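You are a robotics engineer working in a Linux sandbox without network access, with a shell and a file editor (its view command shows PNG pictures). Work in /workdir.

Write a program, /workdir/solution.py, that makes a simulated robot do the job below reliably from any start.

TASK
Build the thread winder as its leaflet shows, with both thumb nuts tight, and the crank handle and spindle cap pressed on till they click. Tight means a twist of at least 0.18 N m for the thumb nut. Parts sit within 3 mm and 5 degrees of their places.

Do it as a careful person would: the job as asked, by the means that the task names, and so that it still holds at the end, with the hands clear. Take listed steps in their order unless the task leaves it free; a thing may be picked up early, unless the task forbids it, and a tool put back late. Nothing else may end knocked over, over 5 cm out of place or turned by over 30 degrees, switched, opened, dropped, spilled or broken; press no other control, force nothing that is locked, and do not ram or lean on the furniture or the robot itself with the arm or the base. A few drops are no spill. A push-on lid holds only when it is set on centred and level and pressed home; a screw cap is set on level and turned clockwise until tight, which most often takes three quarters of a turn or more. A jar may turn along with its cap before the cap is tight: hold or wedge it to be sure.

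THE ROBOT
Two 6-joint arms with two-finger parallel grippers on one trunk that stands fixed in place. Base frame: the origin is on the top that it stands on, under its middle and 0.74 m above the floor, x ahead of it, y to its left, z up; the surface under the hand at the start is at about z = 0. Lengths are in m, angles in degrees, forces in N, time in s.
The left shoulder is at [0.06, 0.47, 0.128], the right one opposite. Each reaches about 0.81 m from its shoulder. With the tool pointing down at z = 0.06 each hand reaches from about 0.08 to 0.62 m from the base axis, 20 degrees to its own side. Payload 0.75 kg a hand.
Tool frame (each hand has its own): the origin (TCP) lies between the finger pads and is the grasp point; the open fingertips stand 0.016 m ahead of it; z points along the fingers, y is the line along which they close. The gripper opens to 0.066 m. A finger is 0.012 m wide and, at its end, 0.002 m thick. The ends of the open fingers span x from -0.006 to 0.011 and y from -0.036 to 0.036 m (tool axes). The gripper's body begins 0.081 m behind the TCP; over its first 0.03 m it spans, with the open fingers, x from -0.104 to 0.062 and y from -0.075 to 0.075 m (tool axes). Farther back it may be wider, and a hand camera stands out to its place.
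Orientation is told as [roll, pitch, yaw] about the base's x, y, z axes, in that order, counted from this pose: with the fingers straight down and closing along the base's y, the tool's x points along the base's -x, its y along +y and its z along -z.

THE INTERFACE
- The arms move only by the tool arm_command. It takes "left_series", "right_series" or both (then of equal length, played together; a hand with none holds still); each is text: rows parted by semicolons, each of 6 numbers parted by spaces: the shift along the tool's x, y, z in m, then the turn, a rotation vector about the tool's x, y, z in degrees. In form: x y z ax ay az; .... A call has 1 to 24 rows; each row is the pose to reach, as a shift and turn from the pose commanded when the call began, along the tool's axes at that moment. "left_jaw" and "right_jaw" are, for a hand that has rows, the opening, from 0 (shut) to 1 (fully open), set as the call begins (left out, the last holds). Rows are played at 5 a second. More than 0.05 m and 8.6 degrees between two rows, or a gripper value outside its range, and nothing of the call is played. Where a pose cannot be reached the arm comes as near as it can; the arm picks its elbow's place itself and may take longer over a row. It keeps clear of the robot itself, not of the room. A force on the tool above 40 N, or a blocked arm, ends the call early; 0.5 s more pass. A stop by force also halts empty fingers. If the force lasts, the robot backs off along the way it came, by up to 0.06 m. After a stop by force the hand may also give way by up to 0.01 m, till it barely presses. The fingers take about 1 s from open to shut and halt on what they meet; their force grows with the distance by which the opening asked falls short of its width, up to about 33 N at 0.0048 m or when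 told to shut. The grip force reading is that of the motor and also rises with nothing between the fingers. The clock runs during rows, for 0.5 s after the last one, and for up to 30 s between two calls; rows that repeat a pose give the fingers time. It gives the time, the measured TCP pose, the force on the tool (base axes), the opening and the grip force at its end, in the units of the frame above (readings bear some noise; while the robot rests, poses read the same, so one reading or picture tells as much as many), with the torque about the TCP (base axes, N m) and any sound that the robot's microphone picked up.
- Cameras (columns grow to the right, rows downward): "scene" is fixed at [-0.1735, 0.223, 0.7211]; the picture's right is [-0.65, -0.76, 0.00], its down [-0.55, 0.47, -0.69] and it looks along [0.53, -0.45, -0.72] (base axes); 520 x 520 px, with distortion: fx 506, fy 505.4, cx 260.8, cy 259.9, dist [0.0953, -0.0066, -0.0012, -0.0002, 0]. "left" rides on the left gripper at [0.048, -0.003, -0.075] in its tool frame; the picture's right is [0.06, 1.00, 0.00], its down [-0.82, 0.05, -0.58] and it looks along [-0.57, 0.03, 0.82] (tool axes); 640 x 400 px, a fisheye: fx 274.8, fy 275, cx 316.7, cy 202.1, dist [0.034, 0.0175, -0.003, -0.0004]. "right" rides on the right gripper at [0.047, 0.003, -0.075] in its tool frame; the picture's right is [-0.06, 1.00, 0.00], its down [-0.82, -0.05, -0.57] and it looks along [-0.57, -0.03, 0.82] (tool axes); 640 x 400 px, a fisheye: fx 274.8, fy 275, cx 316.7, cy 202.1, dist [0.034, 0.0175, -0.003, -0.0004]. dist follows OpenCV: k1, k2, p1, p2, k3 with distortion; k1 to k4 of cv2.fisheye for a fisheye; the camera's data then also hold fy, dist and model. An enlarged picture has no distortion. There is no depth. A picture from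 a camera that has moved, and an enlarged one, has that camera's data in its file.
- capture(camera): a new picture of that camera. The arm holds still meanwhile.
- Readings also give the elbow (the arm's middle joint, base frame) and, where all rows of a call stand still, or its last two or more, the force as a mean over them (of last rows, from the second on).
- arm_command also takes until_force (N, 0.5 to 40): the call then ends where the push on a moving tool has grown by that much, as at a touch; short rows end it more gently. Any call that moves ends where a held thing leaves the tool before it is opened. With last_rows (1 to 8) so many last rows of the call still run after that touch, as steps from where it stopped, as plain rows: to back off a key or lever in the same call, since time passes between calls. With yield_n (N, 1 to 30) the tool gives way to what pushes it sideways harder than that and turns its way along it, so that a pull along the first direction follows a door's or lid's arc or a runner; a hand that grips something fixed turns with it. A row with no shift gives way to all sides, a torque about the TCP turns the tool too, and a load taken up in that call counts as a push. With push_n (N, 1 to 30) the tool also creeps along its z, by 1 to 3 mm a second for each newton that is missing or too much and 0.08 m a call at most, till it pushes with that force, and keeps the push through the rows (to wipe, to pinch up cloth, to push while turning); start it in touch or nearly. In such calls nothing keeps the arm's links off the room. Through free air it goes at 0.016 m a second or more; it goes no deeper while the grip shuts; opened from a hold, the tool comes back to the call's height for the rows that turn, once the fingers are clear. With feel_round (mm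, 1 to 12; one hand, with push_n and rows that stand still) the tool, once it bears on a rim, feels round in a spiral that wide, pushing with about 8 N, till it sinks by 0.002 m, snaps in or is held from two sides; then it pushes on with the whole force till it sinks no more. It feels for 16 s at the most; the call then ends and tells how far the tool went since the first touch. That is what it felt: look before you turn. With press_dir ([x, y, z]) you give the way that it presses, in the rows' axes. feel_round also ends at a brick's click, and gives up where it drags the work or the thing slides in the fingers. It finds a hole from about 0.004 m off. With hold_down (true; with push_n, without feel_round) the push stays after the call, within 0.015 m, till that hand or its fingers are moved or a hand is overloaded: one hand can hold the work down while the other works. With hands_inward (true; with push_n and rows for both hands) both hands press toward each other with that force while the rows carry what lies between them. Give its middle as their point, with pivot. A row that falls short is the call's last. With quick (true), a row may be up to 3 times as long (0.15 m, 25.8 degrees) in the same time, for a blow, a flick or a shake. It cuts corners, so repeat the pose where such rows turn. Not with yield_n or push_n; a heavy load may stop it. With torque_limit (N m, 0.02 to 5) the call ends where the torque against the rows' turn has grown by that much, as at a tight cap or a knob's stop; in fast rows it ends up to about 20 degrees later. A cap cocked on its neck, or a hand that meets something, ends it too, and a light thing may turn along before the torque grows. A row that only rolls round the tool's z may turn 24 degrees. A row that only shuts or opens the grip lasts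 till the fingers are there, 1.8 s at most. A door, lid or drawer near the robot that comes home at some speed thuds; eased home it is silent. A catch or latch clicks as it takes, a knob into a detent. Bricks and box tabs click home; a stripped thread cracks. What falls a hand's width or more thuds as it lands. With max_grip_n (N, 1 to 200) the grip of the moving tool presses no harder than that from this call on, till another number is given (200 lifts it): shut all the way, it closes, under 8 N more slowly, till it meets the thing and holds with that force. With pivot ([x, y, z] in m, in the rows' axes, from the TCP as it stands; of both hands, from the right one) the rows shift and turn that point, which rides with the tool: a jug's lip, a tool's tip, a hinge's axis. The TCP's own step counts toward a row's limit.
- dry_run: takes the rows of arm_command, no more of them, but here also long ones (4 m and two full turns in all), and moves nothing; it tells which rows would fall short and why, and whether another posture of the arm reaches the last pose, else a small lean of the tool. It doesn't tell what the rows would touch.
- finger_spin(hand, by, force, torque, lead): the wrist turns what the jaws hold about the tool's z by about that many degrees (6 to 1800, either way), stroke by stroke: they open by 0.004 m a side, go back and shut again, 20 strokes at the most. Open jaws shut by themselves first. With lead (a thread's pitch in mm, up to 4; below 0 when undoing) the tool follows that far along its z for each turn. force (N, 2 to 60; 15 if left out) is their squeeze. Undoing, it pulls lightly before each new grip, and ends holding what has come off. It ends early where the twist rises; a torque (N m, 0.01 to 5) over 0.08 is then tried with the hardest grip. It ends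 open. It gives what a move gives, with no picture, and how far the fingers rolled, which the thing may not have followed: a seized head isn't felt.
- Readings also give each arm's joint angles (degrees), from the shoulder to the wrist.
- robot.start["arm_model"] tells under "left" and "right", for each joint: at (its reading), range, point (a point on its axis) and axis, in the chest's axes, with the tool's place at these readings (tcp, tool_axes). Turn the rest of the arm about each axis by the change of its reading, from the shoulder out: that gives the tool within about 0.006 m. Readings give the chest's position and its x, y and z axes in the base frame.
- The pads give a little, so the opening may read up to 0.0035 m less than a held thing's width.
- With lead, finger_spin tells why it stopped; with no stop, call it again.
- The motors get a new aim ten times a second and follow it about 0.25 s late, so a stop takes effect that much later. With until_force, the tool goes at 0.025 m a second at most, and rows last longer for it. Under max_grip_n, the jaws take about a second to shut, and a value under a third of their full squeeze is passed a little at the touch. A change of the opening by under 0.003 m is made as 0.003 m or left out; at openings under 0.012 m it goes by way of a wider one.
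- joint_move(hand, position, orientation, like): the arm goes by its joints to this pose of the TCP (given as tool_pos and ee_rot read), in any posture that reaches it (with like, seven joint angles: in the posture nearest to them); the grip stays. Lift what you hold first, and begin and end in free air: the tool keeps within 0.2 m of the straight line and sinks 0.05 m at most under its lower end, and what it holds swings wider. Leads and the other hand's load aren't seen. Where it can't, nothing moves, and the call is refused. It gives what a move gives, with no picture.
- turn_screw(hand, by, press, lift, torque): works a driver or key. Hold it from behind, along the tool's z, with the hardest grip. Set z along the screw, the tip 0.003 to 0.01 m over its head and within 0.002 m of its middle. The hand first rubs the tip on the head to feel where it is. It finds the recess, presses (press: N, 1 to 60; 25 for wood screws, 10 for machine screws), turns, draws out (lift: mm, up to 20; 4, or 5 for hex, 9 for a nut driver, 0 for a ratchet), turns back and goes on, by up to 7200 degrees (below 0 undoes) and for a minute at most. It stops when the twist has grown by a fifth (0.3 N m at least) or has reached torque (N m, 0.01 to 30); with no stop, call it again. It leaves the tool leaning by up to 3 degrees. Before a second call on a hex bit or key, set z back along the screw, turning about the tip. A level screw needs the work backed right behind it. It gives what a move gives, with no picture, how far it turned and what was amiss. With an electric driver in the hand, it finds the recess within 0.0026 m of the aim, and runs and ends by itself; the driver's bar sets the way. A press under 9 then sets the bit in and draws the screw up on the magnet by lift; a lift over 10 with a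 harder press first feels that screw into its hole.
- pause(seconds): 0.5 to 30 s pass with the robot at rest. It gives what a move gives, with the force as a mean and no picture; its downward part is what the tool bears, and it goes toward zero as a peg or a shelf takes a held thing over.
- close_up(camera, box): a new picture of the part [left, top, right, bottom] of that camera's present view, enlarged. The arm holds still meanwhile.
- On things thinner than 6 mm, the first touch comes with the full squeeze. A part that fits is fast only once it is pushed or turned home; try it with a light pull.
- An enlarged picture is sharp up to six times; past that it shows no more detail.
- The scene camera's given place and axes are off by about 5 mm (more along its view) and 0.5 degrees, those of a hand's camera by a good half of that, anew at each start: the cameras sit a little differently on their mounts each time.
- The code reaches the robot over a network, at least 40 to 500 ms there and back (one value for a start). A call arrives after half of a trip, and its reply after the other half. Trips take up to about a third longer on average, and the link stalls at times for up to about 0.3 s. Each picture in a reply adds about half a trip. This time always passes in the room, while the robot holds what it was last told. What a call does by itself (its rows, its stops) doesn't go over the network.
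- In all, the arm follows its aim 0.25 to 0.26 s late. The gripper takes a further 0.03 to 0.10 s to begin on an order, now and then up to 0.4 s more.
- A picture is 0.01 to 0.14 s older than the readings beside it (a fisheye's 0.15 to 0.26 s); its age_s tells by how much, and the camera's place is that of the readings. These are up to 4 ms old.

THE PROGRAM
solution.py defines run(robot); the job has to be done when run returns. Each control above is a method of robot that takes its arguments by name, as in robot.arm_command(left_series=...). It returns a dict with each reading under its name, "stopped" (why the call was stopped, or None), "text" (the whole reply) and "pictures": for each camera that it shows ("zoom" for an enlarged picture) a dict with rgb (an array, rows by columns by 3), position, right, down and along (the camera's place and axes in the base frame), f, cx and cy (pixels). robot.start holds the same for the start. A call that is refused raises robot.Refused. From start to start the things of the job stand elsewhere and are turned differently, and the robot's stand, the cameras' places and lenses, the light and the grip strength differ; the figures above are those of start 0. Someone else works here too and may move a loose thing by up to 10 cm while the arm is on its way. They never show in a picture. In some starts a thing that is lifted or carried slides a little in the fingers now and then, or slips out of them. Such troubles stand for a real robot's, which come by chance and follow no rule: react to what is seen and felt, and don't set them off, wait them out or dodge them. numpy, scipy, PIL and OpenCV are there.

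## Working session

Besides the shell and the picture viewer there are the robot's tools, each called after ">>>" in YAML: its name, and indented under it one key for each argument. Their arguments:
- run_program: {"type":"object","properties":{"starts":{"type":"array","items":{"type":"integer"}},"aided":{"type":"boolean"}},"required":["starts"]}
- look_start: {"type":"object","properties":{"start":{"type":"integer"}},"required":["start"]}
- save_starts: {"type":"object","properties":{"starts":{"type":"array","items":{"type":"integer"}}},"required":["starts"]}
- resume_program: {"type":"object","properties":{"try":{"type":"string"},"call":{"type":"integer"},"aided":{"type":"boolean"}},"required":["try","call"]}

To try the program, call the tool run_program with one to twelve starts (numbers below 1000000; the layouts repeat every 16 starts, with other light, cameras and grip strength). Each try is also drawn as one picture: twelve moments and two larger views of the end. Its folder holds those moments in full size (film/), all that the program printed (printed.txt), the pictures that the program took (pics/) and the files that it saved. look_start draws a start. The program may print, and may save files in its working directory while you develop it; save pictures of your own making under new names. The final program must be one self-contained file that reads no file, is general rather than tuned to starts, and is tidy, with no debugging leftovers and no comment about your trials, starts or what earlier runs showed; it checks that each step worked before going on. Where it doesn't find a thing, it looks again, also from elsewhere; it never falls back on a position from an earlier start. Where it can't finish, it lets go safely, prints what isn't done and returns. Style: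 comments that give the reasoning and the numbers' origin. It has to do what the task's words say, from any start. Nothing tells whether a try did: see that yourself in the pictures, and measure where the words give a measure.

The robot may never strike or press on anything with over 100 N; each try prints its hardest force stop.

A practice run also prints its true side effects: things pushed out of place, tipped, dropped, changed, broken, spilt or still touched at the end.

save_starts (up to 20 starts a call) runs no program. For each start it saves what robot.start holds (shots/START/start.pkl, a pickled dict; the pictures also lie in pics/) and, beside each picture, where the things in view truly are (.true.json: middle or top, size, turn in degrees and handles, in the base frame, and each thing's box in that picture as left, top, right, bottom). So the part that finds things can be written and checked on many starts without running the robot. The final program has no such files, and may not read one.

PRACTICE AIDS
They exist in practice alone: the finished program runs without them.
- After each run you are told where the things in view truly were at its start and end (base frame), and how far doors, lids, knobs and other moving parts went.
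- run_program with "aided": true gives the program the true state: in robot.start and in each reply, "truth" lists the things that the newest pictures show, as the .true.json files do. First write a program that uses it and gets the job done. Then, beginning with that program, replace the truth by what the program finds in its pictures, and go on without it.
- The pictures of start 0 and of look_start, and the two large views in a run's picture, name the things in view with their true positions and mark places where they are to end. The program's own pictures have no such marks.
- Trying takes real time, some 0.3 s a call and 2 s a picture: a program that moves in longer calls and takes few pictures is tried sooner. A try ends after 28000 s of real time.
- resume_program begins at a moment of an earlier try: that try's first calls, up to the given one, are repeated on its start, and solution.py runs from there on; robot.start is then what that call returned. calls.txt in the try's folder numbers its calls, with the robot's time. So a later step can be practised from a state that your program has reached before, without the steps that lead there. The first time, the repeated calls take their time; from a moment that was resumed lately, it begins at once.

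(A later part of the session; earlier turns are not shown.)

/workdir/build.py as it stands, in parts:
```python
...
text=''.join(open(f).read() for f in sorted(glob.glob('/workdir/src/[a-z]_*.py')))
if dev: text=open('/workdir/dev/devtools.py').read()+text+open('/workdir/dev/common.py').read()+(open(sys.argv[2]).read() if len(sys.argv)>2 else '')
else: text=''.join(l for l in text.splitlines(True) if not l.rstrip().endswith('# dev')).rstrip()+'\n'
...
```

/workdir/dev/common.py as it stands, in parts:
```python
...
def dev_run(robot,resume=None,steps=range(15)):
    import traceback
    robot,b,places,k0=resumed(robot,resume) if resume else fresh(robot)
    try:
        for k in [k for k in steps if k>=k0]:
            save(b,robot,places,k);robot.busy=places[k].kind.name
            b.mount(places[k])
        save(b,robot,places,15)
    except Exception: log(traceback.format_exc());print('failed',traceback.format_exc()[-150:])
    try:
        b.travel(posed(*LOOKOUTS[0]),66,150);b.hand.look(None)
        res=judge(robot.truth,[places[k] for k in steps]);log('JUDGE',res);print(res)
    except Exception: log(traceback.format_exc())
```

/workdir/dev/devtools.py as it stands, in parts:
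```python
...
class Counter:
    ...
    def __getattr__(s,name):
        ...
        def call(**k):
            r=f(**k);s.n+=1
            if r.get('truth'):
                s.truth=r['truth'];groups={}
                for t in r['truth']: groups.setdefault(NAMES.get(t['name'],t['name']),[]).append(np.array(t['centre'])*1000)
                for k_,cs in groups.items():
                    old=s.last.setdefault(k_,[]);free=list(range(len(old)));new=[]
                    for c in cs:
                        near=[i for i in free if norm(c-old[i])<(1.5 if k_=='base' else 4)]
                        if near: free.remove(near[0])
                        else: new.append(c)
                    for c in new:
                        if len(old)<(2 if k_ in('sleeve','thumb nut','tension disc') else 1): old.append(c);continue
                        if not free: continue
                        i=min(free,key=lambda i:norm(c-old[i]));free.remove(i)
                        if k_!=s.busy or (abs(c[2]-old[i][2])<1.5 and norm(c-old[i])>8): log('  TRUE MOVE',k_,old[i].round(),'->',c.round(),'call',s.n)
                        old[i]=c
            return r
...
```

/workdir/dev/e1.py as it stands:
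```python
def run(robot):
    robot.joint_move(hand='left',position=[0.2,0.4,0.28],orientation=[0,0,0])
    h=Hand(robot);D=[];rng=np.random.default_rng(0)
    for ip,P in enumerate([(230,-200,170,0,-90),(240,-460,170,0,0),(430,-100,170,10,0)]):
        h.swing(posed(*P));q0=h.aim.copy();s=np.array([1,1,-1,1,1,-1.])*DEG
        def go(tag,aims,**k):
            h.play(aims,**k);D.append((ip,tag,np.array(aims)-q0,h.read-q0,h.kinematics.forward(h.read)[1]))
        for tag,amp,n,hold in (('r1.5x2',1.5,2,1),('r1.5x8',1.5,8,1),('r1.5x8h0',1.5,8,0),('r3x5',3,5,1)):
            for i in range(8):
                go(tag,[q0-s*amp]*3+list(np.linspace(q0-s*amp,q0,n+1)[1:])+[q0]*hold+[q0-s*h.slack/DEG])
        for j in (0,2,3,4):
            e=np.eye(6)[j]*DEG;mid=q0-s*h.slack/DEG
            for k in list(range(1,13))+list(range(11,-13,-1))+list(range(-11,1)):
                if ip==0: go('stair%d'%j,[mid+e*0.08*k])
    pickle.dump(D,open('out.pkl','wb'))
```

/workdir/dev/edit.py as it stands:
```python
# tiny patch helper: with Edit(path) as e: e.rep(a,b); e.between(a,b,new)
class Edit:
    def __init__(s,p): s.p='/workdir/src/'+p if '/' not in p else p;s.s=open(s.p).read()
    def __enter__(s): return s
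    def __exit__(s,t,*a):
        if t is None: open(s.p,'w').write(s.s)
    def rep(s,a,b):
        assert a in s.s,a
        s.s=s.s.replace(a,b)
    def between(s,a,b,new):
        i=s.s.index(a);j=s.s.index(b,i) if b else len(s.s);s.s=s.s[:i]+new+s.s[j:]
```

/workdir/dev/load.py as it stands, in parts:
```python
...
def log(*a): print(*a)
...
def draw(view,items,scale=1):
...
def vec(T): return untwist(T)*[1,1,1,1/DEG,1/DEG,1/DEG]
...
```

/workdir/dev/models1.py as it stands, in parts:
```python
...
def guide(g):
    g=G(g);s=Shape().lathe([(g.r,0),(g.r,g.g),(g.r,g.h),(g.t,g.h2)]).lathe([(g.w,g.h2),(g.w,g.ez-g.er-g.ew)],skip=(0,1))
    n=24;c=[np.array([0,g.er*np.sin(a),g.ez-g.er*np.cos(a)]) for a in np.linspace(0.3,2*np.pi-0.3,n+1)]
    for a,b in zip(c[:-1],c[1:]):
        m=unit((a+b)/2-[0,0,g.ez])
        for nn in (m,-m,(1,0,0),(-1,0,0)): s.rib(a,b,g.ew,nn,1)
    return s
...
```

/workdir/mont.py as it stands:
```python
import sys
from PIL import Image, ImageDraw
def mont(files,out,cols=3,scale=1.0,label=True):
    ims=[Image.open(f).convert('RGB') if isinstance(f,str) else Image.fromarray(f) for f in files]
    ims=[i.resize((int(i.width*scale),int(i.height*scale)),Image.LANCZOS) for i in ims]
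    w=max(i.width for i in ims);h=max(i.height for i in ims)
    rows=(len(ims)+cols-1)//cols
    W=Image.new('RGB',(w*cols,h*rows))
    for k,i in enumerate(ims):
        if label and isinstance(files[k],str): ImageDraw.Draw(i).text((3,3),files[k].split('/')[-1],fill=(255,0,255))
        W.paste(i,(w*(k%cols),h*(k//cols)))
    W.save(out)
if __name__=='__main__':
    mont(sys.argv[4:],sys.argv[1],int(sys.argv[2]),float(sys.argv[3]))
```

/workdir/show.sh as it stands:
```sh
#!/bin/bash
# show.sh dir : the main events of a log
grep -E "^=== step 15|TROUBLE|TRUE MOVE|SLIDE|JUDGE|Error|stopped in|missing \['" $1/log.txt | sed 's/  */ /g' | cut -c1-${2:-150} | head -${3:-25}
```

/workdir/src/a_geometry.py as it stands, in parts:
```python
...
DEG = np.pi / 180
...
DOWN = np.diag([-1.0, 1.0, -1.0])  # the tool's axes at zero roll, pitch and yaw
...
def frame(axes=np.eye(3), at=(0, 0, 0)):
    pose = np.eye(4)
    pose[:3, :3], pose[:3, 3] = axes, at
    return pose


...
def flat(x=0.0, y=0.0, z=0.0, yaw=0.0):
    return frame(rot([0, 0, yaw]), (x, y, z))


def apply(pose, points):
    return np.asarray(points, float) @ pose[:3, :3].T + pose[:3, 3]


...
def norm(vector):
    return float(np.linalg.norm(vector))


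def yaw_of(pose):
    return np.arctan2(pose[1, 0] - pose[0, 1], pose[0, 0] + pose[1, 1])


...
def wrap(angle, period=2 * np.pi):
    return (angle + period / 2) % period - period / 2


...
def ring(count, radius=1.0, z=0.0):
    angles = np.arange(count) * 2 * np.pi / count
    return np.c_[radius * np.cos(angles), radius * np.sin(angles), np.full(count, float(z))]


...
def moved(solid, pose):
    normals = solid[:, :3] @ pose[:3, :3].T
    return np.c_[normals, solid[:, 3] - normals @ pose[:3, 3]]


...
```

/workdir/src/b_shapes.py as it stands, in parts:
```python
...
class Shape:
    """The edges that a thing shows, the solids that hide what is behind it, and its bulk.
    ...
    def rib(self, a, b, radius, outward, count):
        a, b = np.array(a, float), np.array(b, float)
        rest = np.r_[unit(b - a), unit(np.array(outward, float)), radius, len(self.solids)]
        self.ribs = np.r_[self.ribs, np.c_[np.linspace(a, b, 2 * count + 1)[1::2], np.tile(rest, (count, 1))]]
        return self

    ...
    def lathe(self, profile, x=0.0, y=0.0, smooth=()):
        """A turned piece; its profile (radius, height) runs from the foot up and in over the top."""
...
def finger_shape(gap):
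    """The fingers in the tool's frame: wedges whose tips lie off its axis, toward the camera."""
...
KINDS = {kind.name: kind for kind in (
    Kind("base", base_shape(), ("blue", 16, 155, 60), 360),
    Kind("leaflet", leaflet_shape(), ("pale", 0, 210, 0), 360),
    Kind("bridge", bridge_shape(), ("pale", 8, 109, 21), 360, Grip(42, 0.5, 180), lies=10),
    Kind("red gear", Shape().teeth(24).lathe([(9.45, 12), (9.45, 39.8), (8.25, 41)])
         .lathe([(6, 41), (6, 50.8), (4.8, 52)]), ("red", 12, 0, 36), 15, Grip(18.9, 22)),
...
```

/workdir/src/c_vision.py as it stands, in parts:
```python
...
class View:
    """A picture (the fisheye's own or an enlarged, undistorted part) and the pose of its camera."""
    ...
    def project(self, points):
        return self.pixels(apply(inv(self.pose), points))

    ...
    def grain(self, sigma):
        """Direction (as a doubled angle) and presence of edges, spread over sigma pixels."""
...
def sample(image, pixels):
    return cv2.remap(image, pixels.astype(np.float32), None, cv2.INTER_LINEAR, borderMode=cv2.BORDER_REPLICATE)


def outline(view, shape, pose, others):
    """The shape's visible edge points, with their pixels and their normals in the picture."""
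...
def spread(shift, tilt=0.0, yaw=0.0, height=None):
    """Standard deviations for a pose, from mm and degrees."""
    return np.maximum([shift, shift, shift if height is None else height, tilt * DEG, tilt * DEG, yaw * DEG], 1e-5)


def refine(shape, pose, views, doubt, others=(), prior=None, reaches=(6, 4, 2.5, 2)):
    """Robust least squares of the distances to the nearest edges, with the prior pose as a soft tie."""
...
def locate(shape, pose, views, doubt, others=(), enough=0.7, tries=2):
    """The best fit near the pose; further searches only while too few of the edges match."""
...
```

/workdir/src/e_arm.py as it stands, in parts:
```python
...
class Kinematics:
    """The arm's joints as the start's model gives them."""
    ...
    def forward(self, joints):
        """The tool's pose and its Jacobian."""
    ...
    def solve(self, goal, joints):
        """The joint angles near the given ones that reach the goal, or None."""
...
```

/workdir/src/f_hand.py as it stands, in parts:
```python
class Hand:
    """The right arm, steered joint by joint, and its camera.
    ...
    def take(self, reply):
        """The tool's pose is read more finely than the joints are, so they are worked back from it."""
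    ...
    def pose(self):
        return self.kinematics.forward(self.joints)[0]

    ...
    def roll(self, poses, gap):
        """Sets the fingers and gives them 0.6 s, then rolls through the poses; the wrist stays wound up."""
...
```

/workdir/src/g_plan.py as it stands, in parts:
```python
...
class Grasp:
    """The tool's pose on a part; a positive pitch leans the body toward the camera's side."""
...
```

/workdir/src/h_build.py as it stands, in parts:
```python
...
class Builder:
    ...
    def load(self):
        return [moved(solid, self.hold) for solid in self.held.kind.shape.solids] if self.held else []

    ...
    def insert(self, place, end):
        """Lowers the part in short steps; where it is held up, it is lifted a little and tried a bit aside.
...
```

```bash
cd /workdir; for r in 70 71 72 73 74 75 76 77; do echo "-- $r"; ./show.sh runs/043_start$r 170 | grep -v "JUDGE\|step 15"; done; for r in 70 74; do sed -n '/=== step 13/,$p' runs/043_start$r/log.txt | grep -v "play\|settle\|  down [0-9-]" | sed "s/  */ /g; s/ sag.*//" | cut -c1-150 | head -40; done
```

```text
-- 70
 SLIDE green gear -15.5 true [0.435, 0.038, 0.056] [0.006, 0.105] call 80 gap 10.9
 TRUE MOVE bridge [ 254. -176. 134.] -> [ 228. -165. 134.] call 238
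 TRUE MOVE crank [ 249. -115. 101.] -> [ 222. -100. 100.] call 767
 TRUE MOVE cap [ 256. -210. 137.] -> [ 234. -222. 136.] call 812
 TRUE MOVE tension disc [ 231. -322. 60.] -> [ 206. -337. 59.] call 853
 TRUE MOVE tension disc [ 222. -332. 61.] -> [ 208. -338. 60.] call 884
 TRUE MOVE thread guide [ 165. -336. 78.] -> [ 196. -296. 78.] call 916
 TRUE MOVE spool [ 298. -309. 126.] -> [ 273. -325. 125.] call 953
-- 71
 TRUE MOVE sleeve [180. -52. 73.] -> [187. -82. 74.] call 143
 TRUE MOVE thumb nut [194. -51. 72.] -> [186. -84. 72.] call 245
 TRUE MOVE tension disc [ 233. -356. 60.] -> [ 221. -352. 59.] call 790
-- 72
 TRUE MOVE sleeve [179. -55. 75.] -> [192. -83. 75.] call 170
 TRUE MOVE sleeve [ 258. -268. 28.] -> [ 259. -268. 24.] call 691
 TRUE MOVE core [ 260. -213. 159.] -> [ 245. -234. 158.] call 713
 TRUE MOVE green gear [ 246. -231. 71.] -> [ 244. -234. 68.] call 723
 TRUE MOVE tension disc [ 265. -353. 61.] -> [ 251. -352. 61.] call 824
 TRUE MOVE tension disc [ 263. -346. 61.] -> [ 252. -350. 61.] call 858
 TRUE MOVE thread guide [ 302. -376. 100.] -> [ 269. -347. 101.] call 891
 TROUBLE spool the spool does not sit right call 952
-- 73
 TRUE MOVE white gear [322. 19. 6.] -> [354. 78. 6.] call 111
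 TROUBLE white gear the white gear is not where it should be call 115
 TRUE MOVE sleeve [254. -46. 74.] -> [250. -77. 75.] call 193
 TRUE MOVE thumb nut [266. -48. 71.] -> [253. -75. 70.] call 307
 TRUE MOVE core [ 265. -207. 160.] -> [ 250. -230. 161.] call 703
 TRUE MOVE crank [ 276. -126. 100.] -> [ 252. -109. 100.] call 746
 TRUE MOVE cap [ 274. -195. 138.] -> [ 252. -231. 138.] call 790
 TRUE MOVE tension disc [ 228. -344. 61.] -> [ 214. -344. 60.] call 858
-- 74
 SLIDE green gear -3.0 true [0.271, -0.236, 0.095] [0.045, 0.145] call 81 gap 10.6
 TRUE MOVE sleeve [251. -65. 74.] -> [252. -80. 74.] call 149
 TRUE MOVE bridge [ 288. -175. 132.] -> [ 262. -179. 133.] call 230
 TRUE MOVE thumb nut [255. -67. 72.] -> [251. -81. 72.] call 270
 TRUE MOVE sleeve [249. -82. 28.] -> [249. -82. 24.] call 408
 TRUE MOVE core [ 285. -217. 160.] -> [ 270. -237. 159.] call 674
 TRUE MOVE crank [ 272. -132. 101.] -> [ 253. -118. 100.] call 723
 TRUE MOVE cap [ 291. -224. 135.] -> [ 270. -238. 135.] call 762
 TRUE MOVE tension disc [ 261. -360. 59.] -> [ 249. -353. 60.] call 800
 TRUE MOVE tension disc [ 263. -354. 61.] -> [ 250. -354. 60.] call 836
 TRUE MOVE thread guide [ 207. -355. 78.] -> [ 237. -314. 77.] call 867
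 SLIDE spool -3.1 true [0.34, -0.326, 0.122] [0.076, 0.169] call 894 gap 35.7
 TRUE MOVE spool [ 340. -326. 122.] -> [ 314. -336. 122.] call 898
-- 75
 TRUE MOVE white gear [342. 7. 6.] -> [410. 3. 6.] call 106
 TROUBLE white gear the white gear is not where it should be call 108
 TRUE MOVE sleeve [ 234. -112. 28.] -> [ 234. -112. 24.] call 458
 TRUE MOVE core [ 240. -243. 159.] -> [ 223. -268. 159.] call 705
 TRUE MOVE cap [ 248. -234. 134.] -> [ 224. -268. 135.] call 788
 TRUE MOVE tension disc [ 193. -375. 60.] -> [ 179. -378. 59.] call 815
-- 76
 TRUE MOVE bridge [ 294. -207. 133.] -> [ 268. -191. 132.] call 225
 TRUE MOVE core [ 280. -226. 160.] -> [ 264. -249. 159.] call 637
 TRUE MOVE cap [ 289. -239. 137.] -> [ 265. -250. 136.] call 722
 TRUE MOVE tension disc [ 245. -345. 60.] -> [ 221. -359. 59.] call 759
-- 77
 TRUE MOVE sleeve [190. -81. 78.] -> [ 195. -101. 77.] call 160
 TRUE MOVE thumb nut [ 462. -157. 7.] -> [440. -83. 7.] call 446
 TROUBLE thumb nut the fingers missed the thumb nut call 455
 TRUE MOVE core [ 263. -230. 160.] -> [ 245. -250. 161.] call 733
 TRUE MOVE cap [ 263. -230. 139.] -> [ 246. -249. 138.] call 819
 TRUE MOVE thread guide [ 238. -322. 78.] -> [ 225. -329. 78.] call 926
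=== step 13 thread guide call 899 t 1455.0 cpu 90
 choose thread guide score 5.5 grip,pitch,turn,end,src,dst [ 0. -8. 165. 180. 13.48 7.85] at [ 333.27 -450.61 -0.04]
 route rise 20 spare 2.9 ends [26.86 14.65]
 fit thread guide 1 share 0.63 n 185 moved [ 0.01 0.03 0.23 0.09 -0.02 0.32] sd [0.14 0.19 1.37 0.38 0.22 1.67]
 snap 88 thread guide
 choose thread guide score 5.5 grip,pitch,turn,end,src,dst [ 0. -8. 345. 0. 13.51 7.85] at [ 334.16 -450.3 0.8 ]
 route rise 20 spare 2.8 ends [11.92 14.18]
 fit thread guide 1 share 0.59 n 184 moved [ 0.11 -0.04 -0.1 -0.1 -0.36 0.08] sd [0.17 0.16 1.39 0.33 0.25 1.83]
 snap 89 thread guide
 gripped 17.0 28.5
 vantage 31 cost 0.50 (45, -25, 0)
 route rise 45 spare 3.6 ends [31.57 18.02]
 fit thread guide 1 share 0.75 n 177 moved [-0.64 0.45 0.11 0.12 0.39 -0.17] sd [0.12 0.13 0.42 0.22 0.3 1.74]
 snap 90 thread guide
 fit base 1 share 0.64 n 369 moved [-0.03 0.87 0.5 0.41 -0.53 0.05] sd [0.19 0.29 0.54 0.22 0.25 0.15]
 snap 91 base
 TRUE MOVE thread guide [ 165. -336. 78.] -> [ 196. -296. 78.] call 916
 fit thread guide 1 share 0.70 n 175 moved [ 0.25 -0.2 0.28 -0.62 -0.47 -0.13] sd [0.08 0.09 0.29 0.14 0.21 1.22]
 snap 92 thread guide
 down [-0.7 0.3 0.71 -0.58 -0.04 -0.08]
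 look again 0.6147862865547039
 fit base 1 share 0.84 n 244 moved [ 0.56 -0.35 -0.36 -0.33 -0.05 -0.09] sd [0.27 0.28 0.78 0.24 0.27 0.15]
 snap 93 base
 fit thread guide 1 share 0.69 n 180 moved [ 0.2 0.24 1.27 -0.5 -0.94 -0.37] sd [0.15 0.16 1.5 0.33 0.25 1.52]
 snap 94 thread guide
 placed thread guide [ 0.2 0.24 1.98 -0.5 -0.94 -0.45]
=== step 14 spool call 937 t 1522.5 cpu 102
 choose spool score 14.0 grip,pitch,turn,end,src,dst [ 0. 0. 0. 120. 13.98 14. ] at [ 433.28 -446.73 0.09]
 route rise 0 spare 0.2 ends [16.86 15. ]
 fit spool 1 share 0.80 n 192 moved [-0.47 -0.1 0.37 -0.07 -0.05 -0. ] sd [0.2 0.19 0.35 0.14 0.15 0. ]
 snap 95 spool
 gripped 36.1 29.2
 vantage 37 cost 0.57 (28, 0, 0)
 route rise 0 spare 0.7 ends [30.89 13.92]
 fit spool 1 share 0.66 n 193 moved [-0.29 0.62 -0.45 0.46 0.05 -0. ] sd [0.19 0.17 0.18 0.13 0.14 0. ]
 snap 96 spool
 fit base 1 share 0.76 n 264 moved [-0.2 -0.36 0.36 0.28 0.46 -0.17] sd [0.24 0.31 0.85 0.24 0.2 0.19]
 snap 97 base
 TRUE MOVE spool [ 298. -309. 126.] -> [ 273. -325. 125.] call 953
 fit spool 1 share 0.60 n 194 moved [-0.71 -0.03 -0.01 -0.03 0.67 0. ] sd [0.21 0.18 0.15 0.12 0.14 0. ]
=== step 13 thread guide call 854 t 1766.8 cpu 88
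 choose thread guide score 5.3 grip,pitch,turn,end,src,dst [ 0. -8. 345. 0. 12.87 7.63] at [ 377.11 -347.79 1.49]
 route rise 20 spare 2.9 ends [27.63 14.45]
 fit thread guide 1 share 0.60 n 188 moved [-0.02 0. 0.23 -0.02 0.01 -0.19] sd [0.16 0.16 1.28 0.32 0.24 1.83]
 snap 88 thread guide
 gripped 17.1 33.3
 vantage 31 cost 0.50 (45, -25, 0)
 route rise 75 spare 3.5 ends [15.41 17.72]
 fit thread guide 1 share 0.71 n 178 moved [-0.17 0.09 -1.23 0.04 -0.28 0.85] sd [0.14 0.15 0.46 0.21 0.27 1.73]
 snap 89 thread guide
 fit base 1 share 0.77 n 377 moved [-0.39 0.2 0.24 -0.34 -0.16 0.06] sd [0.19 0.29 0.54 0.21 0.25 0.15]
 snap 90 base
 TRUE MOVE thread guide [ 207. -355. 78.] -> [ 237. -314. 77.] call 867
 fit thread guide 1 share 0.72 n 175 moved [ 0.07 -0.16 0.01 -0.62 -0.06 0.41] sd [0.1 0.1 0.35 0.17 0.22 1.56]
 snap 91 thread guide
 down [-0.47 0.34 0.6 -0.28 0.1 0.41]
 fit base 1 share 0.81 n 286 moved [ 0.21 -0.32 -0.48 -0.04 -0.11 -0.03] sd [0.27 0.27 0.74 0.24 0.26 0.15]
 snap 92 base
 fit thread guide 1 share 0.65 n 184 moved [-0.2 0.35 1.82 -0.18 0.16 1.23] sd [0.15 0.16 1.52 0.35 0.23 1.49]
 snap 93 thread guide
 placed thread guide [-0.2 0.35 2.43 -0.18 0.16 1.64]
=== step 14 spool call 885 t 1825.8 cpu 95
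 choose spool score 14.0 grip,pitch,turn,end,src,dst [ 0. 0. 0. 105. 13.97 13.97] at [ 412.65 -506.66 0.42]
 route rise 20 spare 3.0 ends [17.9 15. ]
 fit spool 1 share 0.79 n 192 moved [-1.67 -0.57 2.19 0.01 -0.38 -0. ] sd [0.21 0.2 0.37 0.14 0.15 0. ]
 snap 94 spool
 gripped 35.7 33.4
 vantage 37 cost 0.61 (28, 0, 0)
 route rise 75 spare 2.8 ends [49.4 13.88]
 SLIDE spool -3.1 true [0.34, -0.326, 0.122] [0.076, 0.169] call 894 gap 35.7
 fit spool 1 share 0.63 n 192 moved [ 0.47 0.02 -2.7 0.03 -0.38 0. ] sd [0.2 0.18 0.2 0.13 0.15 0. ]
 snap 95 spool
 fit base 1 share 0.79 n 263 moved [ 0.7 -0.78 -0.63 0.12 0.21 0.05] sd [0.24 0.43 0.99 0.24 0.21 0.22]
 snap 96 base
 TRUE MOVE spool [ 340. -326. 122.] -> [ 314. -336. 122.] call 898
 fit spool 1 share 0.67 n 193 moved [-0.75 -0.08 -0.48 -0.04 0.85 0. ] sd [0.18 0.15 0.17 0.1 0.12 0. ]
 snap 97 spool
 down [-0.7 0.05 0.71 -0.09 0.88 0.24]
 fit base 1 share 0.85 n 97 moved [ 0.62 0.95 0.83 -0.04 0.11 -0.24] sd [0.25 0.42 0.96 0.3 0.28 0.28]
 snap 98 base
```

```bash
cd /workdir; python3 - <<'E'
import sys;sys.path.insert(0,'dev')
from edit import Edit
with Edit('/workdir/dev/devtools.py') as e:
    e.rep("if k_!=s.busy or (abs(c[2]-old[i][2])<1.5 and norm(c-old[i])>8)","if k_!=s.busy or (abs(c[2]-old[i][2])<1.5 and norm(c-old[i])>8 and not s.builder.held)")
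with Edit('/workdir/dev/common.py') as e:
    e.rep("    try:\n        for k in","    robot.builder=b\n    try:\n        for k in")
E
rm -f /tmp/a.png; python3 mont.py /tmp/a.png 3 0.66 runs/043_start70/fits/0{89,90,94}_0_thread_guide.png runs/043_start74/fits/0{88,89,93}_0_thread_guide.png
```

```text
(no output)
```

View /tmp/a.png

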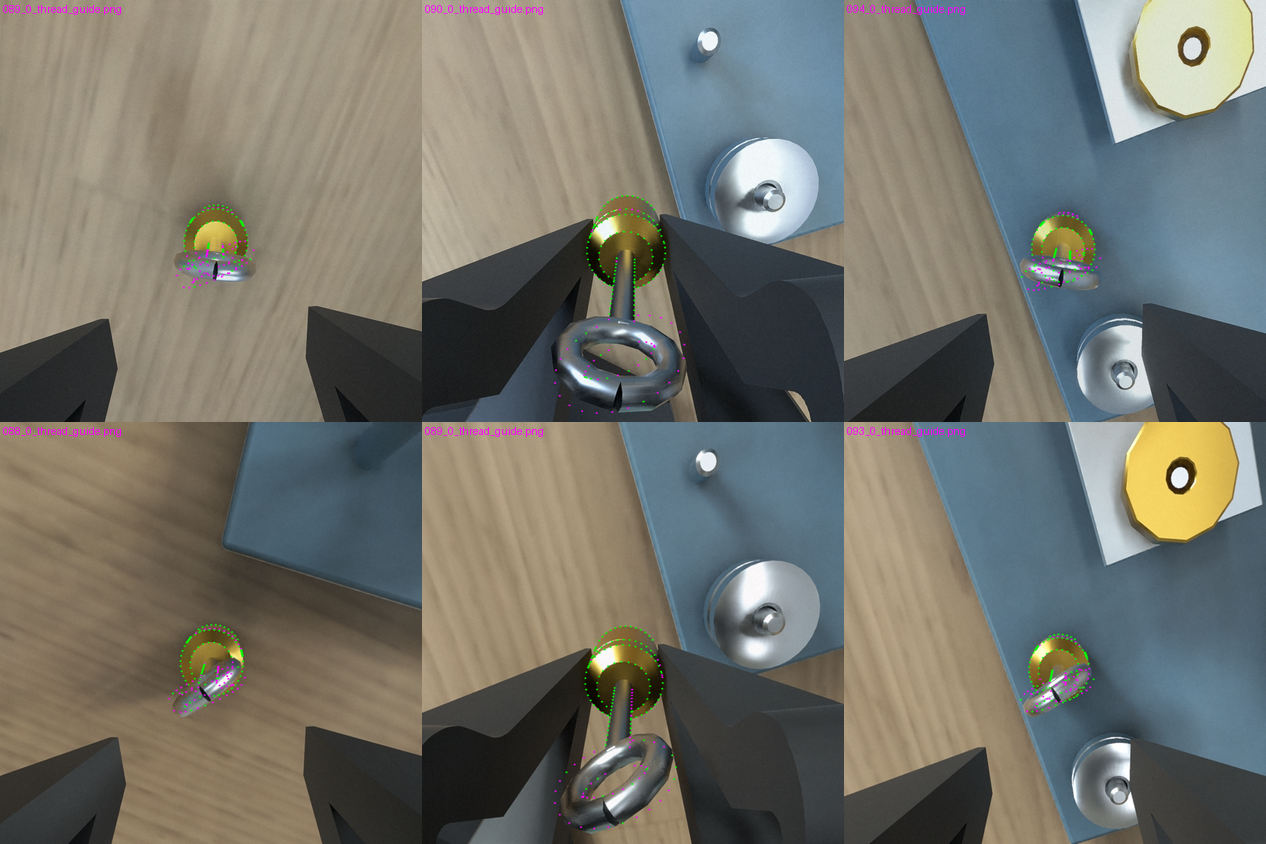

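```bash
cd /workdir; cat >> dev/load.py <<'E'
def cal_view(run,n,st,gap=None):
    """the calibrated view of picture n of a run, and the tool's pose"""
    f=glob.glob(f'{run}/pics/{n:03d}_*.png')[0];j=json.load(open(f[:-4]+'.json'));j['rgb']=cv2.imread(f)[...,::-1].copy();v=View(j)
    K=Kinematics(st['start'],'right');p0=st['start']['pictures']['right'];c=st['cal']
    h=Hand.__new__(Hand);h.kinematics=K;h.clicks=0;h.take(st['start']);m0=inv(K.forward(h.read)[0])@View(p0).pose
    w=glob.glob(f'{run}/pics/*_right.json')
    if j.get('model')!='fisheye':
        # an enlarged picture looks the same way as the camera
        pass
    T=v.pose@inv(m0);dx,dy,_=apply(T,(0,0,-200))-K.points[0];b=np.arctan2(dy,dx)
    q=K.solve(T,np.array([b,0.5,1.1,0,1.6,wrap(b-yaw_of(T@frame(DOWN)))]));tool=K.forward(q+c['offsets'])[0];v.pose=tool@c['mount']
    if gap is not None: v.fingers=[moved(s,tool) for s in finger_shape(gap).solids]
    return v,tool
E
cat > /tmp/t.py <<'E'
exec(open('/workdir/dev/load.py').read())
import re
TRUE={66:(-81,98),67:(-79,-80),68:(-95,86),69:(-95,85),70:(-85,66),71:(-75,-75),72:(-70,111),73:(-91,87),74:(-83,111),75:(-94,85),76:(-94,85),77:(-71,-72)}
D=[];K=KINDS['thread guide']
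for s,(by,gy) in TRUE.items():
    run=glob.glob(f'runs/04[23]_start{s}')[0];a=pickle.load(open(run+'/state13.pkl','rb'));b=pickle.load(open(run+'/state14.pkl','rb'))
    ns=[n for n in range(a['n']-1,b['n']) if glob.glob(f'{run}/pics/{n:03d}_zoom.png')]
    L=open(run+'/log.txt').read();m=re.findall(r'choose thread guide.*?dst \[(.*?)\]',L)[-1].split();g=Grasp(K,K.grips[0],float(m[2])*DEG,float(m[1])*DEG)
    placed=[T for k,T,f in b['things'] if k=='thread guide'][0];base=b['things'][0][1]
    true=placed@flat(yaw=wrap(yaw_of(base)+(gy-by)*DEG-yaw_of(placed),np.pi))
    v,tool=cal_view(run,ns[-1],b,28);D.append((s,'placed',v,true))
    for n in ns[::-1][1:4]:
        v,tool=cal_view(run,n,b,17)
        if norm((tool@inv(g.tool)-placed)[:3,3])<5:
            P=tool@inv(g.tool);D.append((s,'held',v,P@flat(yaw=wrap(yaw_of(true)-yaw_of(P),np.pi))));break
out=[]
for s,tag,v,T in D:
    f=locate(K.shape,T,[v],spread(1,1,3,1.5));out.append((s,tag,v,f.pose,T));print(s,tag,'%.2f'%f.share,vec(inv(T)@f.pose))
for o in out: o[2].cache={}
pickle.dump(out,open('dev/guides.pkl','wb'))
ims=[]
for s,tag,v,P,T in [o for o in out if o[1]=='held'][2:8]:
    c=v.project(apply(P,(0,0,61))).astype(int);im=np.pad(draw(v,[(K.shape,P)],2),((300,300),(300,300),(0,0)));ims.append(im[2*c[1]+90:2*c[1]+510,2*c[0]+90:2*c[0]+510])
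cv2.imwrite('/tmp/a.png',np.vstack([np.hstack(ims[:3]),np.hstack(ims[3:])])[...,::-1])
E
rm -f /tmp/a.png; python3 /tmp/t.py
```

```text
66 placed 0.06 [ 0.63 -0.31 -0.45  0.08  0.22  0.  ]
67 placed 0.00 [ 0.  0.  0.  0. -0.  0.]
68 placed 0.04 [ 0.92 -0.44 -0.5   0.33  0.24  0.  ]
69 placed 0.00 [0. 0. 0. 0. 0. 0.]
70 placed 0.00 [-0.  0.  0.  0.  0. -0.]
71 placed 0.00 [-0.  0. -0.  0.  0. -0.]
72 placed 0.00 [ 0.  0.  0. -0.  0. -0.]
73 placed 0.00 [-0. -0.  0. -0.  0. -0.]
74 placed 0.07 [ 0.81  0.33 -0.   -0.11 -0.13 -0.83]
75 placed 0.00 [ 0.  0.  0.  0.  0. -0.]
76 placed 0.20 [-0.79 -1.38  0.13  0.39 -0.26  0.  ]
77 placed 0.02 [ 0.84  0.18 -0.33 -0.17  0.15  0.  ]Traceback (most recent call last):
  File "/tmp/t.py", line 24, in <module>
    cv2.imwrite('/tmp/a.png',np.vstack([np.hstack(ims[:3]),np.hstack(ims[3:])])[...,::-1])
                                        ~~~~~~~~~^^^^^^^^^
    return _nx.concatenate(arrs, 1, dtype=dtype, casting=casting)
           ~~~~~~~~~~~~~~~^^^^^^^^^^^^^^^^^^^^^^^^^^^^^^^^^^^^^^^
ValueError: need at least one array to concatenate
```

View /tmp/a.png

```text
The path /tmp/a.png does not exist. Please provide a valid path.
```

```bash
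cd /workdir; ls runs/043_start70/pics | tail -24 | tr '\n' ' '; f=$(ls runs/043_start70/pics/*zoom.json | tail -5 | head -1); cat $f | tr -d '\n ' ; echo; grep -n "close_up\|capture" runs/043_start70/calls.txt | tail -14 | tr '\n' ';'
```

```text
945_zoom.json 945_zoom.png 956_zoom.json 956_zoom.png 960_right.json 960_right.png 961_zoom.json 961_zoom.png 964_zoom.json 964_zoom.png 968_zoom.json 968_zoom.png 976_right.json 976_right.png 977_zoom.json 977_zoom.png 992_zoom.json 992_zoom.png 996_right.json 996_right.png 997_zoom.json 997_zoom.png 999_right.json 999_right.png {"position":[0.3474,-0.4288,0.1801],"right":[0.9029,-0.4297,-0.0038],"down":[-0.3861,-0.815,0.432],"along":[-0.1888,-0.3887,-0.9019],"f":800.3,"cx":330.2,"cy":666.3,"age_s":0.229}
913:913 1497.3 s capture;914:914 1497.4 s close_up;928:928 1514.8 s close_up;932:932 1519.8 s capture;933:933 1519.9 s close_up;935:935 1521.2 s capture;936:936 1521.4 s close_up;939:939 1528.2 s close_up;950:950 1545.1 s capture;951:951 1545.3 s close_up;968:968 1565.6 s close_up;972:972 1581.5 s capture;973:973 1581.7 s close_up;976:976 1587.2 s capture;
```

```bash
cd /workdir; cat >> dev/load.py <<'E'
def pictures_of(run):
    """call number -> (kind, picture number), matched from the end"""
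    calls=[(int(l.split()[0]),l.split()[-1]) for l in open(run+'/calls.txt') if l.split()[-1] in('capture','close_up')]
    files=sorted(int(f.split('/')[-1].split('_')[0]) for f in glob.glob(run+'/pics/*.png') if f.endswith(('_zoom.png','_right.png')))
    return {c:(k,n) for (c,k),n in zip(calls[::-1],files[::-1])}
E
sed -i "s/    ns=\[n for n in range(a\['n'\]-1,b\['n'\]).*/    ns=[n for c,(k,n) in sorted(pictures_of(run).items()) if a['n']<=c<=b['n'] and k=='close_up']/" /tmp/t.py; python3 /tmp/t.py
```

```text
66 placed 0.71 [-0.12 -1.79  0.12 -0.05  0.01  0.33]
66 held 0.76 [-0.12  0.09 -0.19 -0.5  -0.29  1.57]
67 placed 0.69 [-0.89 -1.56  0.38  0.01  0.03  0.48]
67 held 0.76 [ 0.88 -0.17  0.61  0.65  0.04 -0.18]
68 placed 0.70 [ 1.45  0.19 -0.15  0.09  0.14 -0.1 ]
68 held 0.68 [-1.48 -0.02  2.04 -1.03 -0.1  -0.62]
69 placed 0.90 [-0.84 -1.3   0.87 -0.08  0.28 -0.23]
69 held 0.89 [-0.73 -0.65 -0.01 -0.46 -0.02  0.36]
70 placed 0.68 [ 0.07 -0.73 -0.28  0.47 -0.91 -1.74]
70 held 0.76 [-0.45  0.02  0.78 -0.2  -0.51 -0.28]
71 placed 0.71 [ 0.37 -1.41  0.32 -0.03 -0.07  0.24]
71 held 0.74 [-1.21 -0.03 -0.01  0.58  0.45 -0.68]
72 placed 0.68 [ 0.5  -0.84 -0.23  0.08  0.05 -0.74]
72 held 0.71 [-0.31  0.03 -0.43 -0.71  0.09  0.35]
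73 placed 0.71 [ 0.23  1.42  0.14 -0.1  -0.05 -0.14]
73 held 0.74 [-0.53  0.06 -1.04 -0.49 -0.39 -0.81]
74 placed 0.68 [ 1.03  0.23  0.04  0.11 -0.01 -0.75]
74 held 0.74 [-0.08 -0.03 -0.12 -0.65 -0.58 -1.08]
75 placed 0.69 [ 1.57 -0.75  0.14 -0.06  0.07 -0.04]
75 held 0.78 [-0.41  0.01  1.9  -0.97 -0.07  0.17]
76 placed 0.72 [ 0.46 -1.44 -0.34 -0.02 -0.08  0.01]
76 held 0.74 [-0.87  0.25  0.4  -0.64 -1.33  0.27]
77 placed 0.78 [ 0.14  0.49  0.37  0.17 -0.08 -2.65]
77 held 0.75 [ 0.13  0.68  1.48  0.21 -0.19  1.03]
```

View /tmp/a.png

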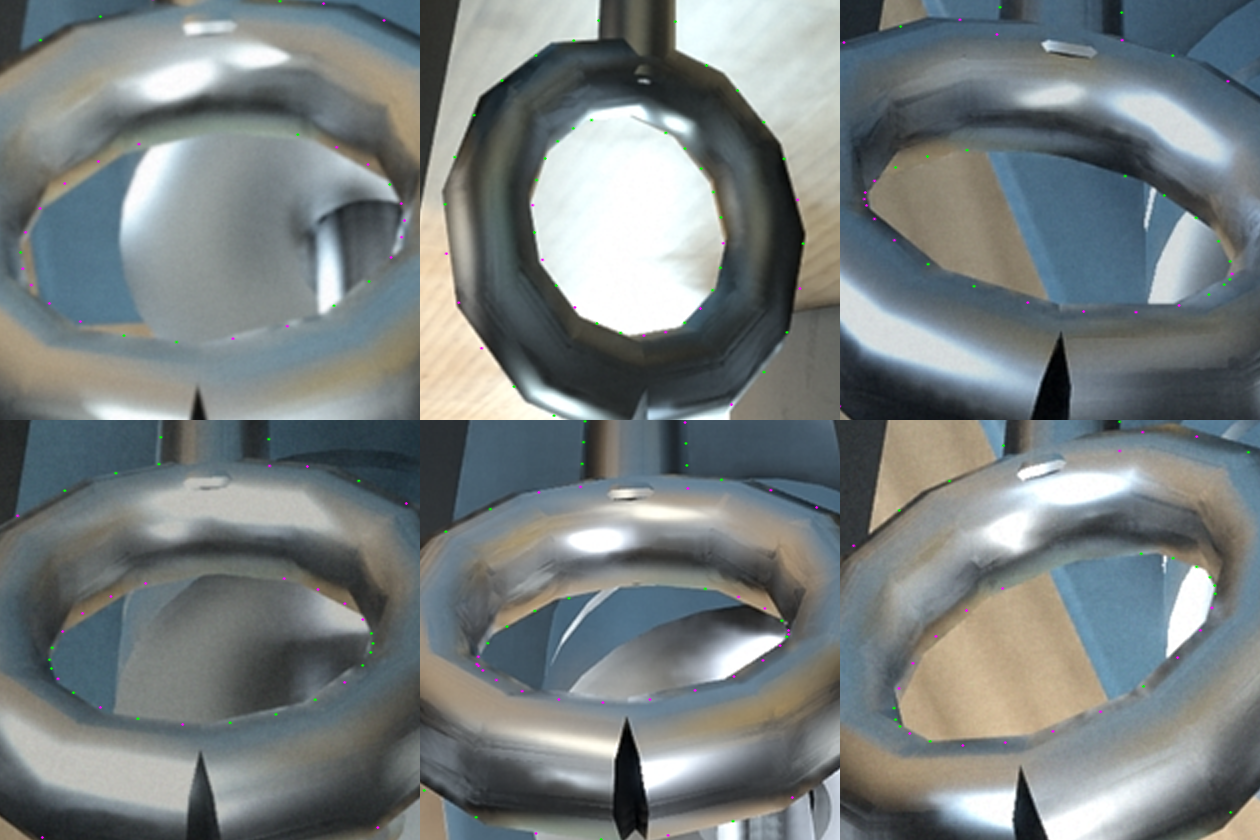

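```bash
cd /workdir; cat > /tmp/t.py <<'E'
exec(open('/workdir/dev/load.py').read())
D=pickle.load(open('dev/guides.pkl','rb'))
def gs(R=7.0,r=1.9,zc=61.4,n=3):
    shape = Shape().lathe([(8.9, 0), (8.9, 15.5), (8.9, 20.5), (5.95, 23.5)])
    shape.lathe([(1.95, 23.5), (1.95, 52.5)], smooth=[0, 1])
    middle = np.array([0, 0, zc])
    eye = middle + ring(12,R)[:,[2,1,0]]
    for a, b in zip(eye, np.roll(eye,1,0)):
        for outward in (a + b - 2 * middle, 2 * middle - a - b, (1, 0, 0), (-1, 0, 0)):
            shape.rib(a, b, r, outward, n)
    return shape
def score(**k):
    S=gs(**k);return np.mean([refine(S,P,[v],spread(1,1,3,1.5),reaches=(4,2.5,2,2)).share for s,tag,v,P,T in D])
p=dict(R=7.0,r=1.9,zc=61.4);best=score(**p);print(best)
for step in (0.15,0.07,0.04):
    for k in p:
        for sg in (1,-1):
            while True:
                q=dict(p,**{k:p[k]+sg*step});sc=score(**q)
                if sc>best: best,p=sc,q
                else: break
    print(best,p)
S=gs(**p)
def scan(shape,pose,views,period,others=()):
    sc=[];yaws=np.arange(0,period,2*DEG)
    for yaw in yaws:
        t=0
        for view in views:
            _,px,n=outline(view,shape,pose@flat(yaw=yaw),others)
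            t+=(sample(view.grain(3),px[None])[0]*np.c_[n[:,0]**2-n[:,1]**2,2*n.prod(1),np.full(len(n),0.3)]).mean()
        sc.append(t)
    return yaws,np.array(sc)
for s,tag,v,P,T in D:
    f=refine(S,P,[v],spread(1,1,3,1.5));t0=time.time()
    wrong=locate(S,f.pose@flat(yaw=0.5),[v],spread(1,1,3,1.5));yaws,sc=scan(S,wrong.pose,[v],np.pi);t0=time.time()-t0
    g=refine(S,wrong.pose@flat(yaw=yaws[sc.argmax()]),[v],spread(1,1,3,1.5))
    far=abs(wrap(yaws-yaws[sc.argmax()],np.pi))>10*DEG
    print(s,tag,'share %.2f wrong %.2f final %.2f yaw err %.1f %.1f margin %.3f of %.3f  %.1fs'%(f.share,wrong.share,g.share,yaw_of(inv(T)@f.pose)/DEG,wrap(yaw_of(inv(T)@g.pose),np.pi)/DEG,sc.max()-sc[far].max(),np.ptp(sc),t0))
E
python3 /tmp/t.py
```

```text
0.7182504038800164
0.7186573079315822 {'R': 7.0, 'r': 1.9, 'zc': 61.25}
0.7251026359562355 {'R': 6.93, 'r': 1.9, 'zc': 61.25}
0.7251026359562355 {'R': 6.93, 'r': 1.9, 'zc': 61.25}
66 placed share 0.72 wrong 0.55 final 0.61 yaw err 0.8 10.0 margin 0.005 of 0.108  0.3s
66 held share 0.77 wrong 0.68 final 0.78 yaw err 1.2 1.1 margin 0.077 of 0.177  0.3s
67 placed share 0.70 wrong 0.56 final 0.70 yaw err 0.5 0.5 margin 0.030 of 0.147  0.3s
67 held share 0.75 wrong 0.66 final 0.69 yaw err -0.0 -1.1 margin 0.069 of 0.170  0.3s
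68 placed share 0.68 wrong 0.53 final 0.67 yaw err 0.1 0.1 margin 0.029 of 0.154  0.2s
68 held share 0.62 wrong 0.63 final 0.60 yaw err -0.8 -0.7 margin 0.086 of 0.195  0.3s
69 placed share 0.88 wrong 0.69 final 0.88 yaw err -0.2 -0.3 margin 0.036 of 0.152  0.2s
69 held share 0.86 wrong 0.71 final 0.86 yaw err 1.0 0.9 margin 0.030 of 0.218  0.2s
70 placed share 0.67 wrong 0.64 final 0.64 yaw err -2.9 -19.7 margin 0.006 of 0.131  0.2s
70 held share 0.76 wrong 0.63 final 0.73 yaw err 0.1 0.6 margin 0.072 of 0.152  0.3s
71 placed share 0.68 wrong 0.56 final 0.70 yaw err 0.4 0.4 margin 0.037 of 0.131  0.2s
71 held share 0.71 wrong 0.58 final 0.59 yaw err -1.2 0.2 margin 0.003 of 0.111  0.3s
72 placed share 0.63 wrong 0.56 final 0.58 yaw err -0.9 -4.1 margin 0.008 of 0.164  0.2s
72 held share 0.75 wrong 0.66 final 0.75 yaw err -0.0 0.1 margin 0.071 of 0.197  0.3s
73 placed share 0.70 wrong 0.58 final 0.58 yaw err 0.1 10.2 margin 0.014 of 0.126  0.3s
73 held share 0.79 wrong 0.69 final 0.80 yaw err 0.2 0.2 margin 0.077 of 0.183  0.3s
74 placed share 0.68 wrong 0.53 final 0.68 yaw err -0.7 -0.7 margin 0.050 of 0.159  0.2s
74 held share 0.76 wrong 0.49 final 0.61 yaw err -1.0 3.9 margin 0.015 of 0.095  0.2s
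75 placed share 0.67 wrong 0.58 final 0.61 yaw err 0.1 9.2 margin 0.006 of 0.114  0.2s
75 held share 0.80 wrong 0.69 final 0.77 yaw err 0.0 -0.0 margin 0.072 of 0.157  0.3s
76 placed share 0.72 wrong 0.58 final 0.58 yaw err -0.1 -3.6 margin 0.010 of 0.172  0.2s
76 held share 0.72 wrong 0.68 final 0.75 yaw err 0.9 0.7 margin 0.073 of 0.144  0.2s
77 placed share 0.74 wrong 0.65 final 0.71 yaw err -2.8 -2.7 margin 0.072 of 0.168  0.2s
77 held share 0.70 wrong 0.67 final 0.67 yaw err 0.9 0.2 margin 0.091 of 0.217  0.2s
```

```bash
cd /workdir; python3 - <<'E'
s=open('/tmp/t.py').read()
s=s[:s.index('def score')]+'''
rng=np.random.default_rng(0)
for n,reaches,step in ((3,(6,4,2.5,2),5),(5,(6,4,2.5,2),5),(5,(12,6,4,2.5,2),6)):
  S=gs(6.93,1.9,61.25,n);E=[];t0=time.time()
  for s,tag,v,P,T in D:
    f=refine(S,P,[v],spread(1,1,3,1.5));d=spread(1,1,3,1.5)
    wrong=locate(S,f.pose@flat(yaw=rng.uniform(0.2,2.9)),[v],d)
    fs=[refine(S,wrong.pose@flat(yaw=y*DEG),[v],d,reaches=reaches) for y in range(0,180,step)]
    g=max(fs,key=lambda f:f.share);e=[wrap(yaw_of(inv(T)@x.pose),np.pi)/DEG for x in fs]
    E.append((wrap(yaw_of(inv(T)@g.pose),np.pi)/DEG,g.share,g.share-max(x.share for x,k in zip(fs,e) if abs(k)>5)))
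  E=np.array(E);print(n,reaches,'%.1fs'%((time.time()-t0)/24));print(' err',E[:,0].round(1));print(' share',E[:,1]);print(' margin',E[:,2])
'''
open('/tmp/t.py','w').write(s)
E
python3 /tmp/t.py
```

```text
3 (6, 4, 2.5, 2) 0.8s
 err [  0.9  76.9   0.4   1.9   0.1   1.7  -0.5   1.2  -7.5  -0.8   0.4   1.1 -21.6  -0.8  22.4   0.3  -0.6  -1.   -2.5  -1.8  -5.1   0.7  -2.9  -2.9]
 share [0.71 0.7  0.7  0.72 0.68 0.72 0.88 0.87 0.69 0.7  0.68 0.74 0.65 0.77 0.62 0.79 0.7  0.77 0.67 0.8  0.63 0.74 0.75 0.71]
 margin [0.06 0.   0.1  0.02 0.07 0.02 0.09 0.09 0.   0.01 0.07 0.05 0.   0.09 0.   0.05 0.06 0.08 0.   0.05 0.   0.06 0.09 0.03]
5 (6, 4, 2.5, 2) 0.7s
 err [  0.9   1.1   0.6  84.7  73.7   0.4   0.3   0.6 -15.5 -85.5   0.3   6.5 -17.9  -0.5   0.   -5.2  -0.7  -1.1  -2.4  14.5   0.5  -1.2  -2.6   0.9]
 share [0.69 0.73 0.71 0.58 0.58 0.62 0.86 0.81 0.63 0.6  0.7  0.56 0.56 0.73 0.71 0.52 0.71 0.71 0.63 0.52 0.56 0.61 0.72 0.67]
 margin [0.12 0.11 0.16 0.   0.   0.   0.17 0.09 0.   0.   0.11 0.   0.   0.13 0.14 0.   0.12 0.12 0.01 0.   0.01 0.03 0.12 0.08]
5 (12, 6, 4, 2.5, 2) 0.7s
 err [-7.5  1.5  0.6 -1.4  0.1 -1.7  0.5  0.8 -7.6  0.4  0.2  2.5 -1.1 -0.1 40.2  0.1 -0.7 -1.1 -0.2 74.5  5.   0.9 -2.8  1. ]
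 share [0.61 0.73 0.7  0.69 0.64 0.56 0.86 0.8  0.62 0.65 0.69 0.64 0.65 0.71 0.57 0.71 0.71 0.71 0.69 0.66 0.57 0.72 0.72 0.68]
 margin [0.   0.11 0.16 0.08 0.09 0.01 0.19 0.09 0.   0.06 0.1  0.05 0.1  0.11 0.   0.07 0.11 0.11 0.14 0.   0.   0.09 0.11 0.07]
```

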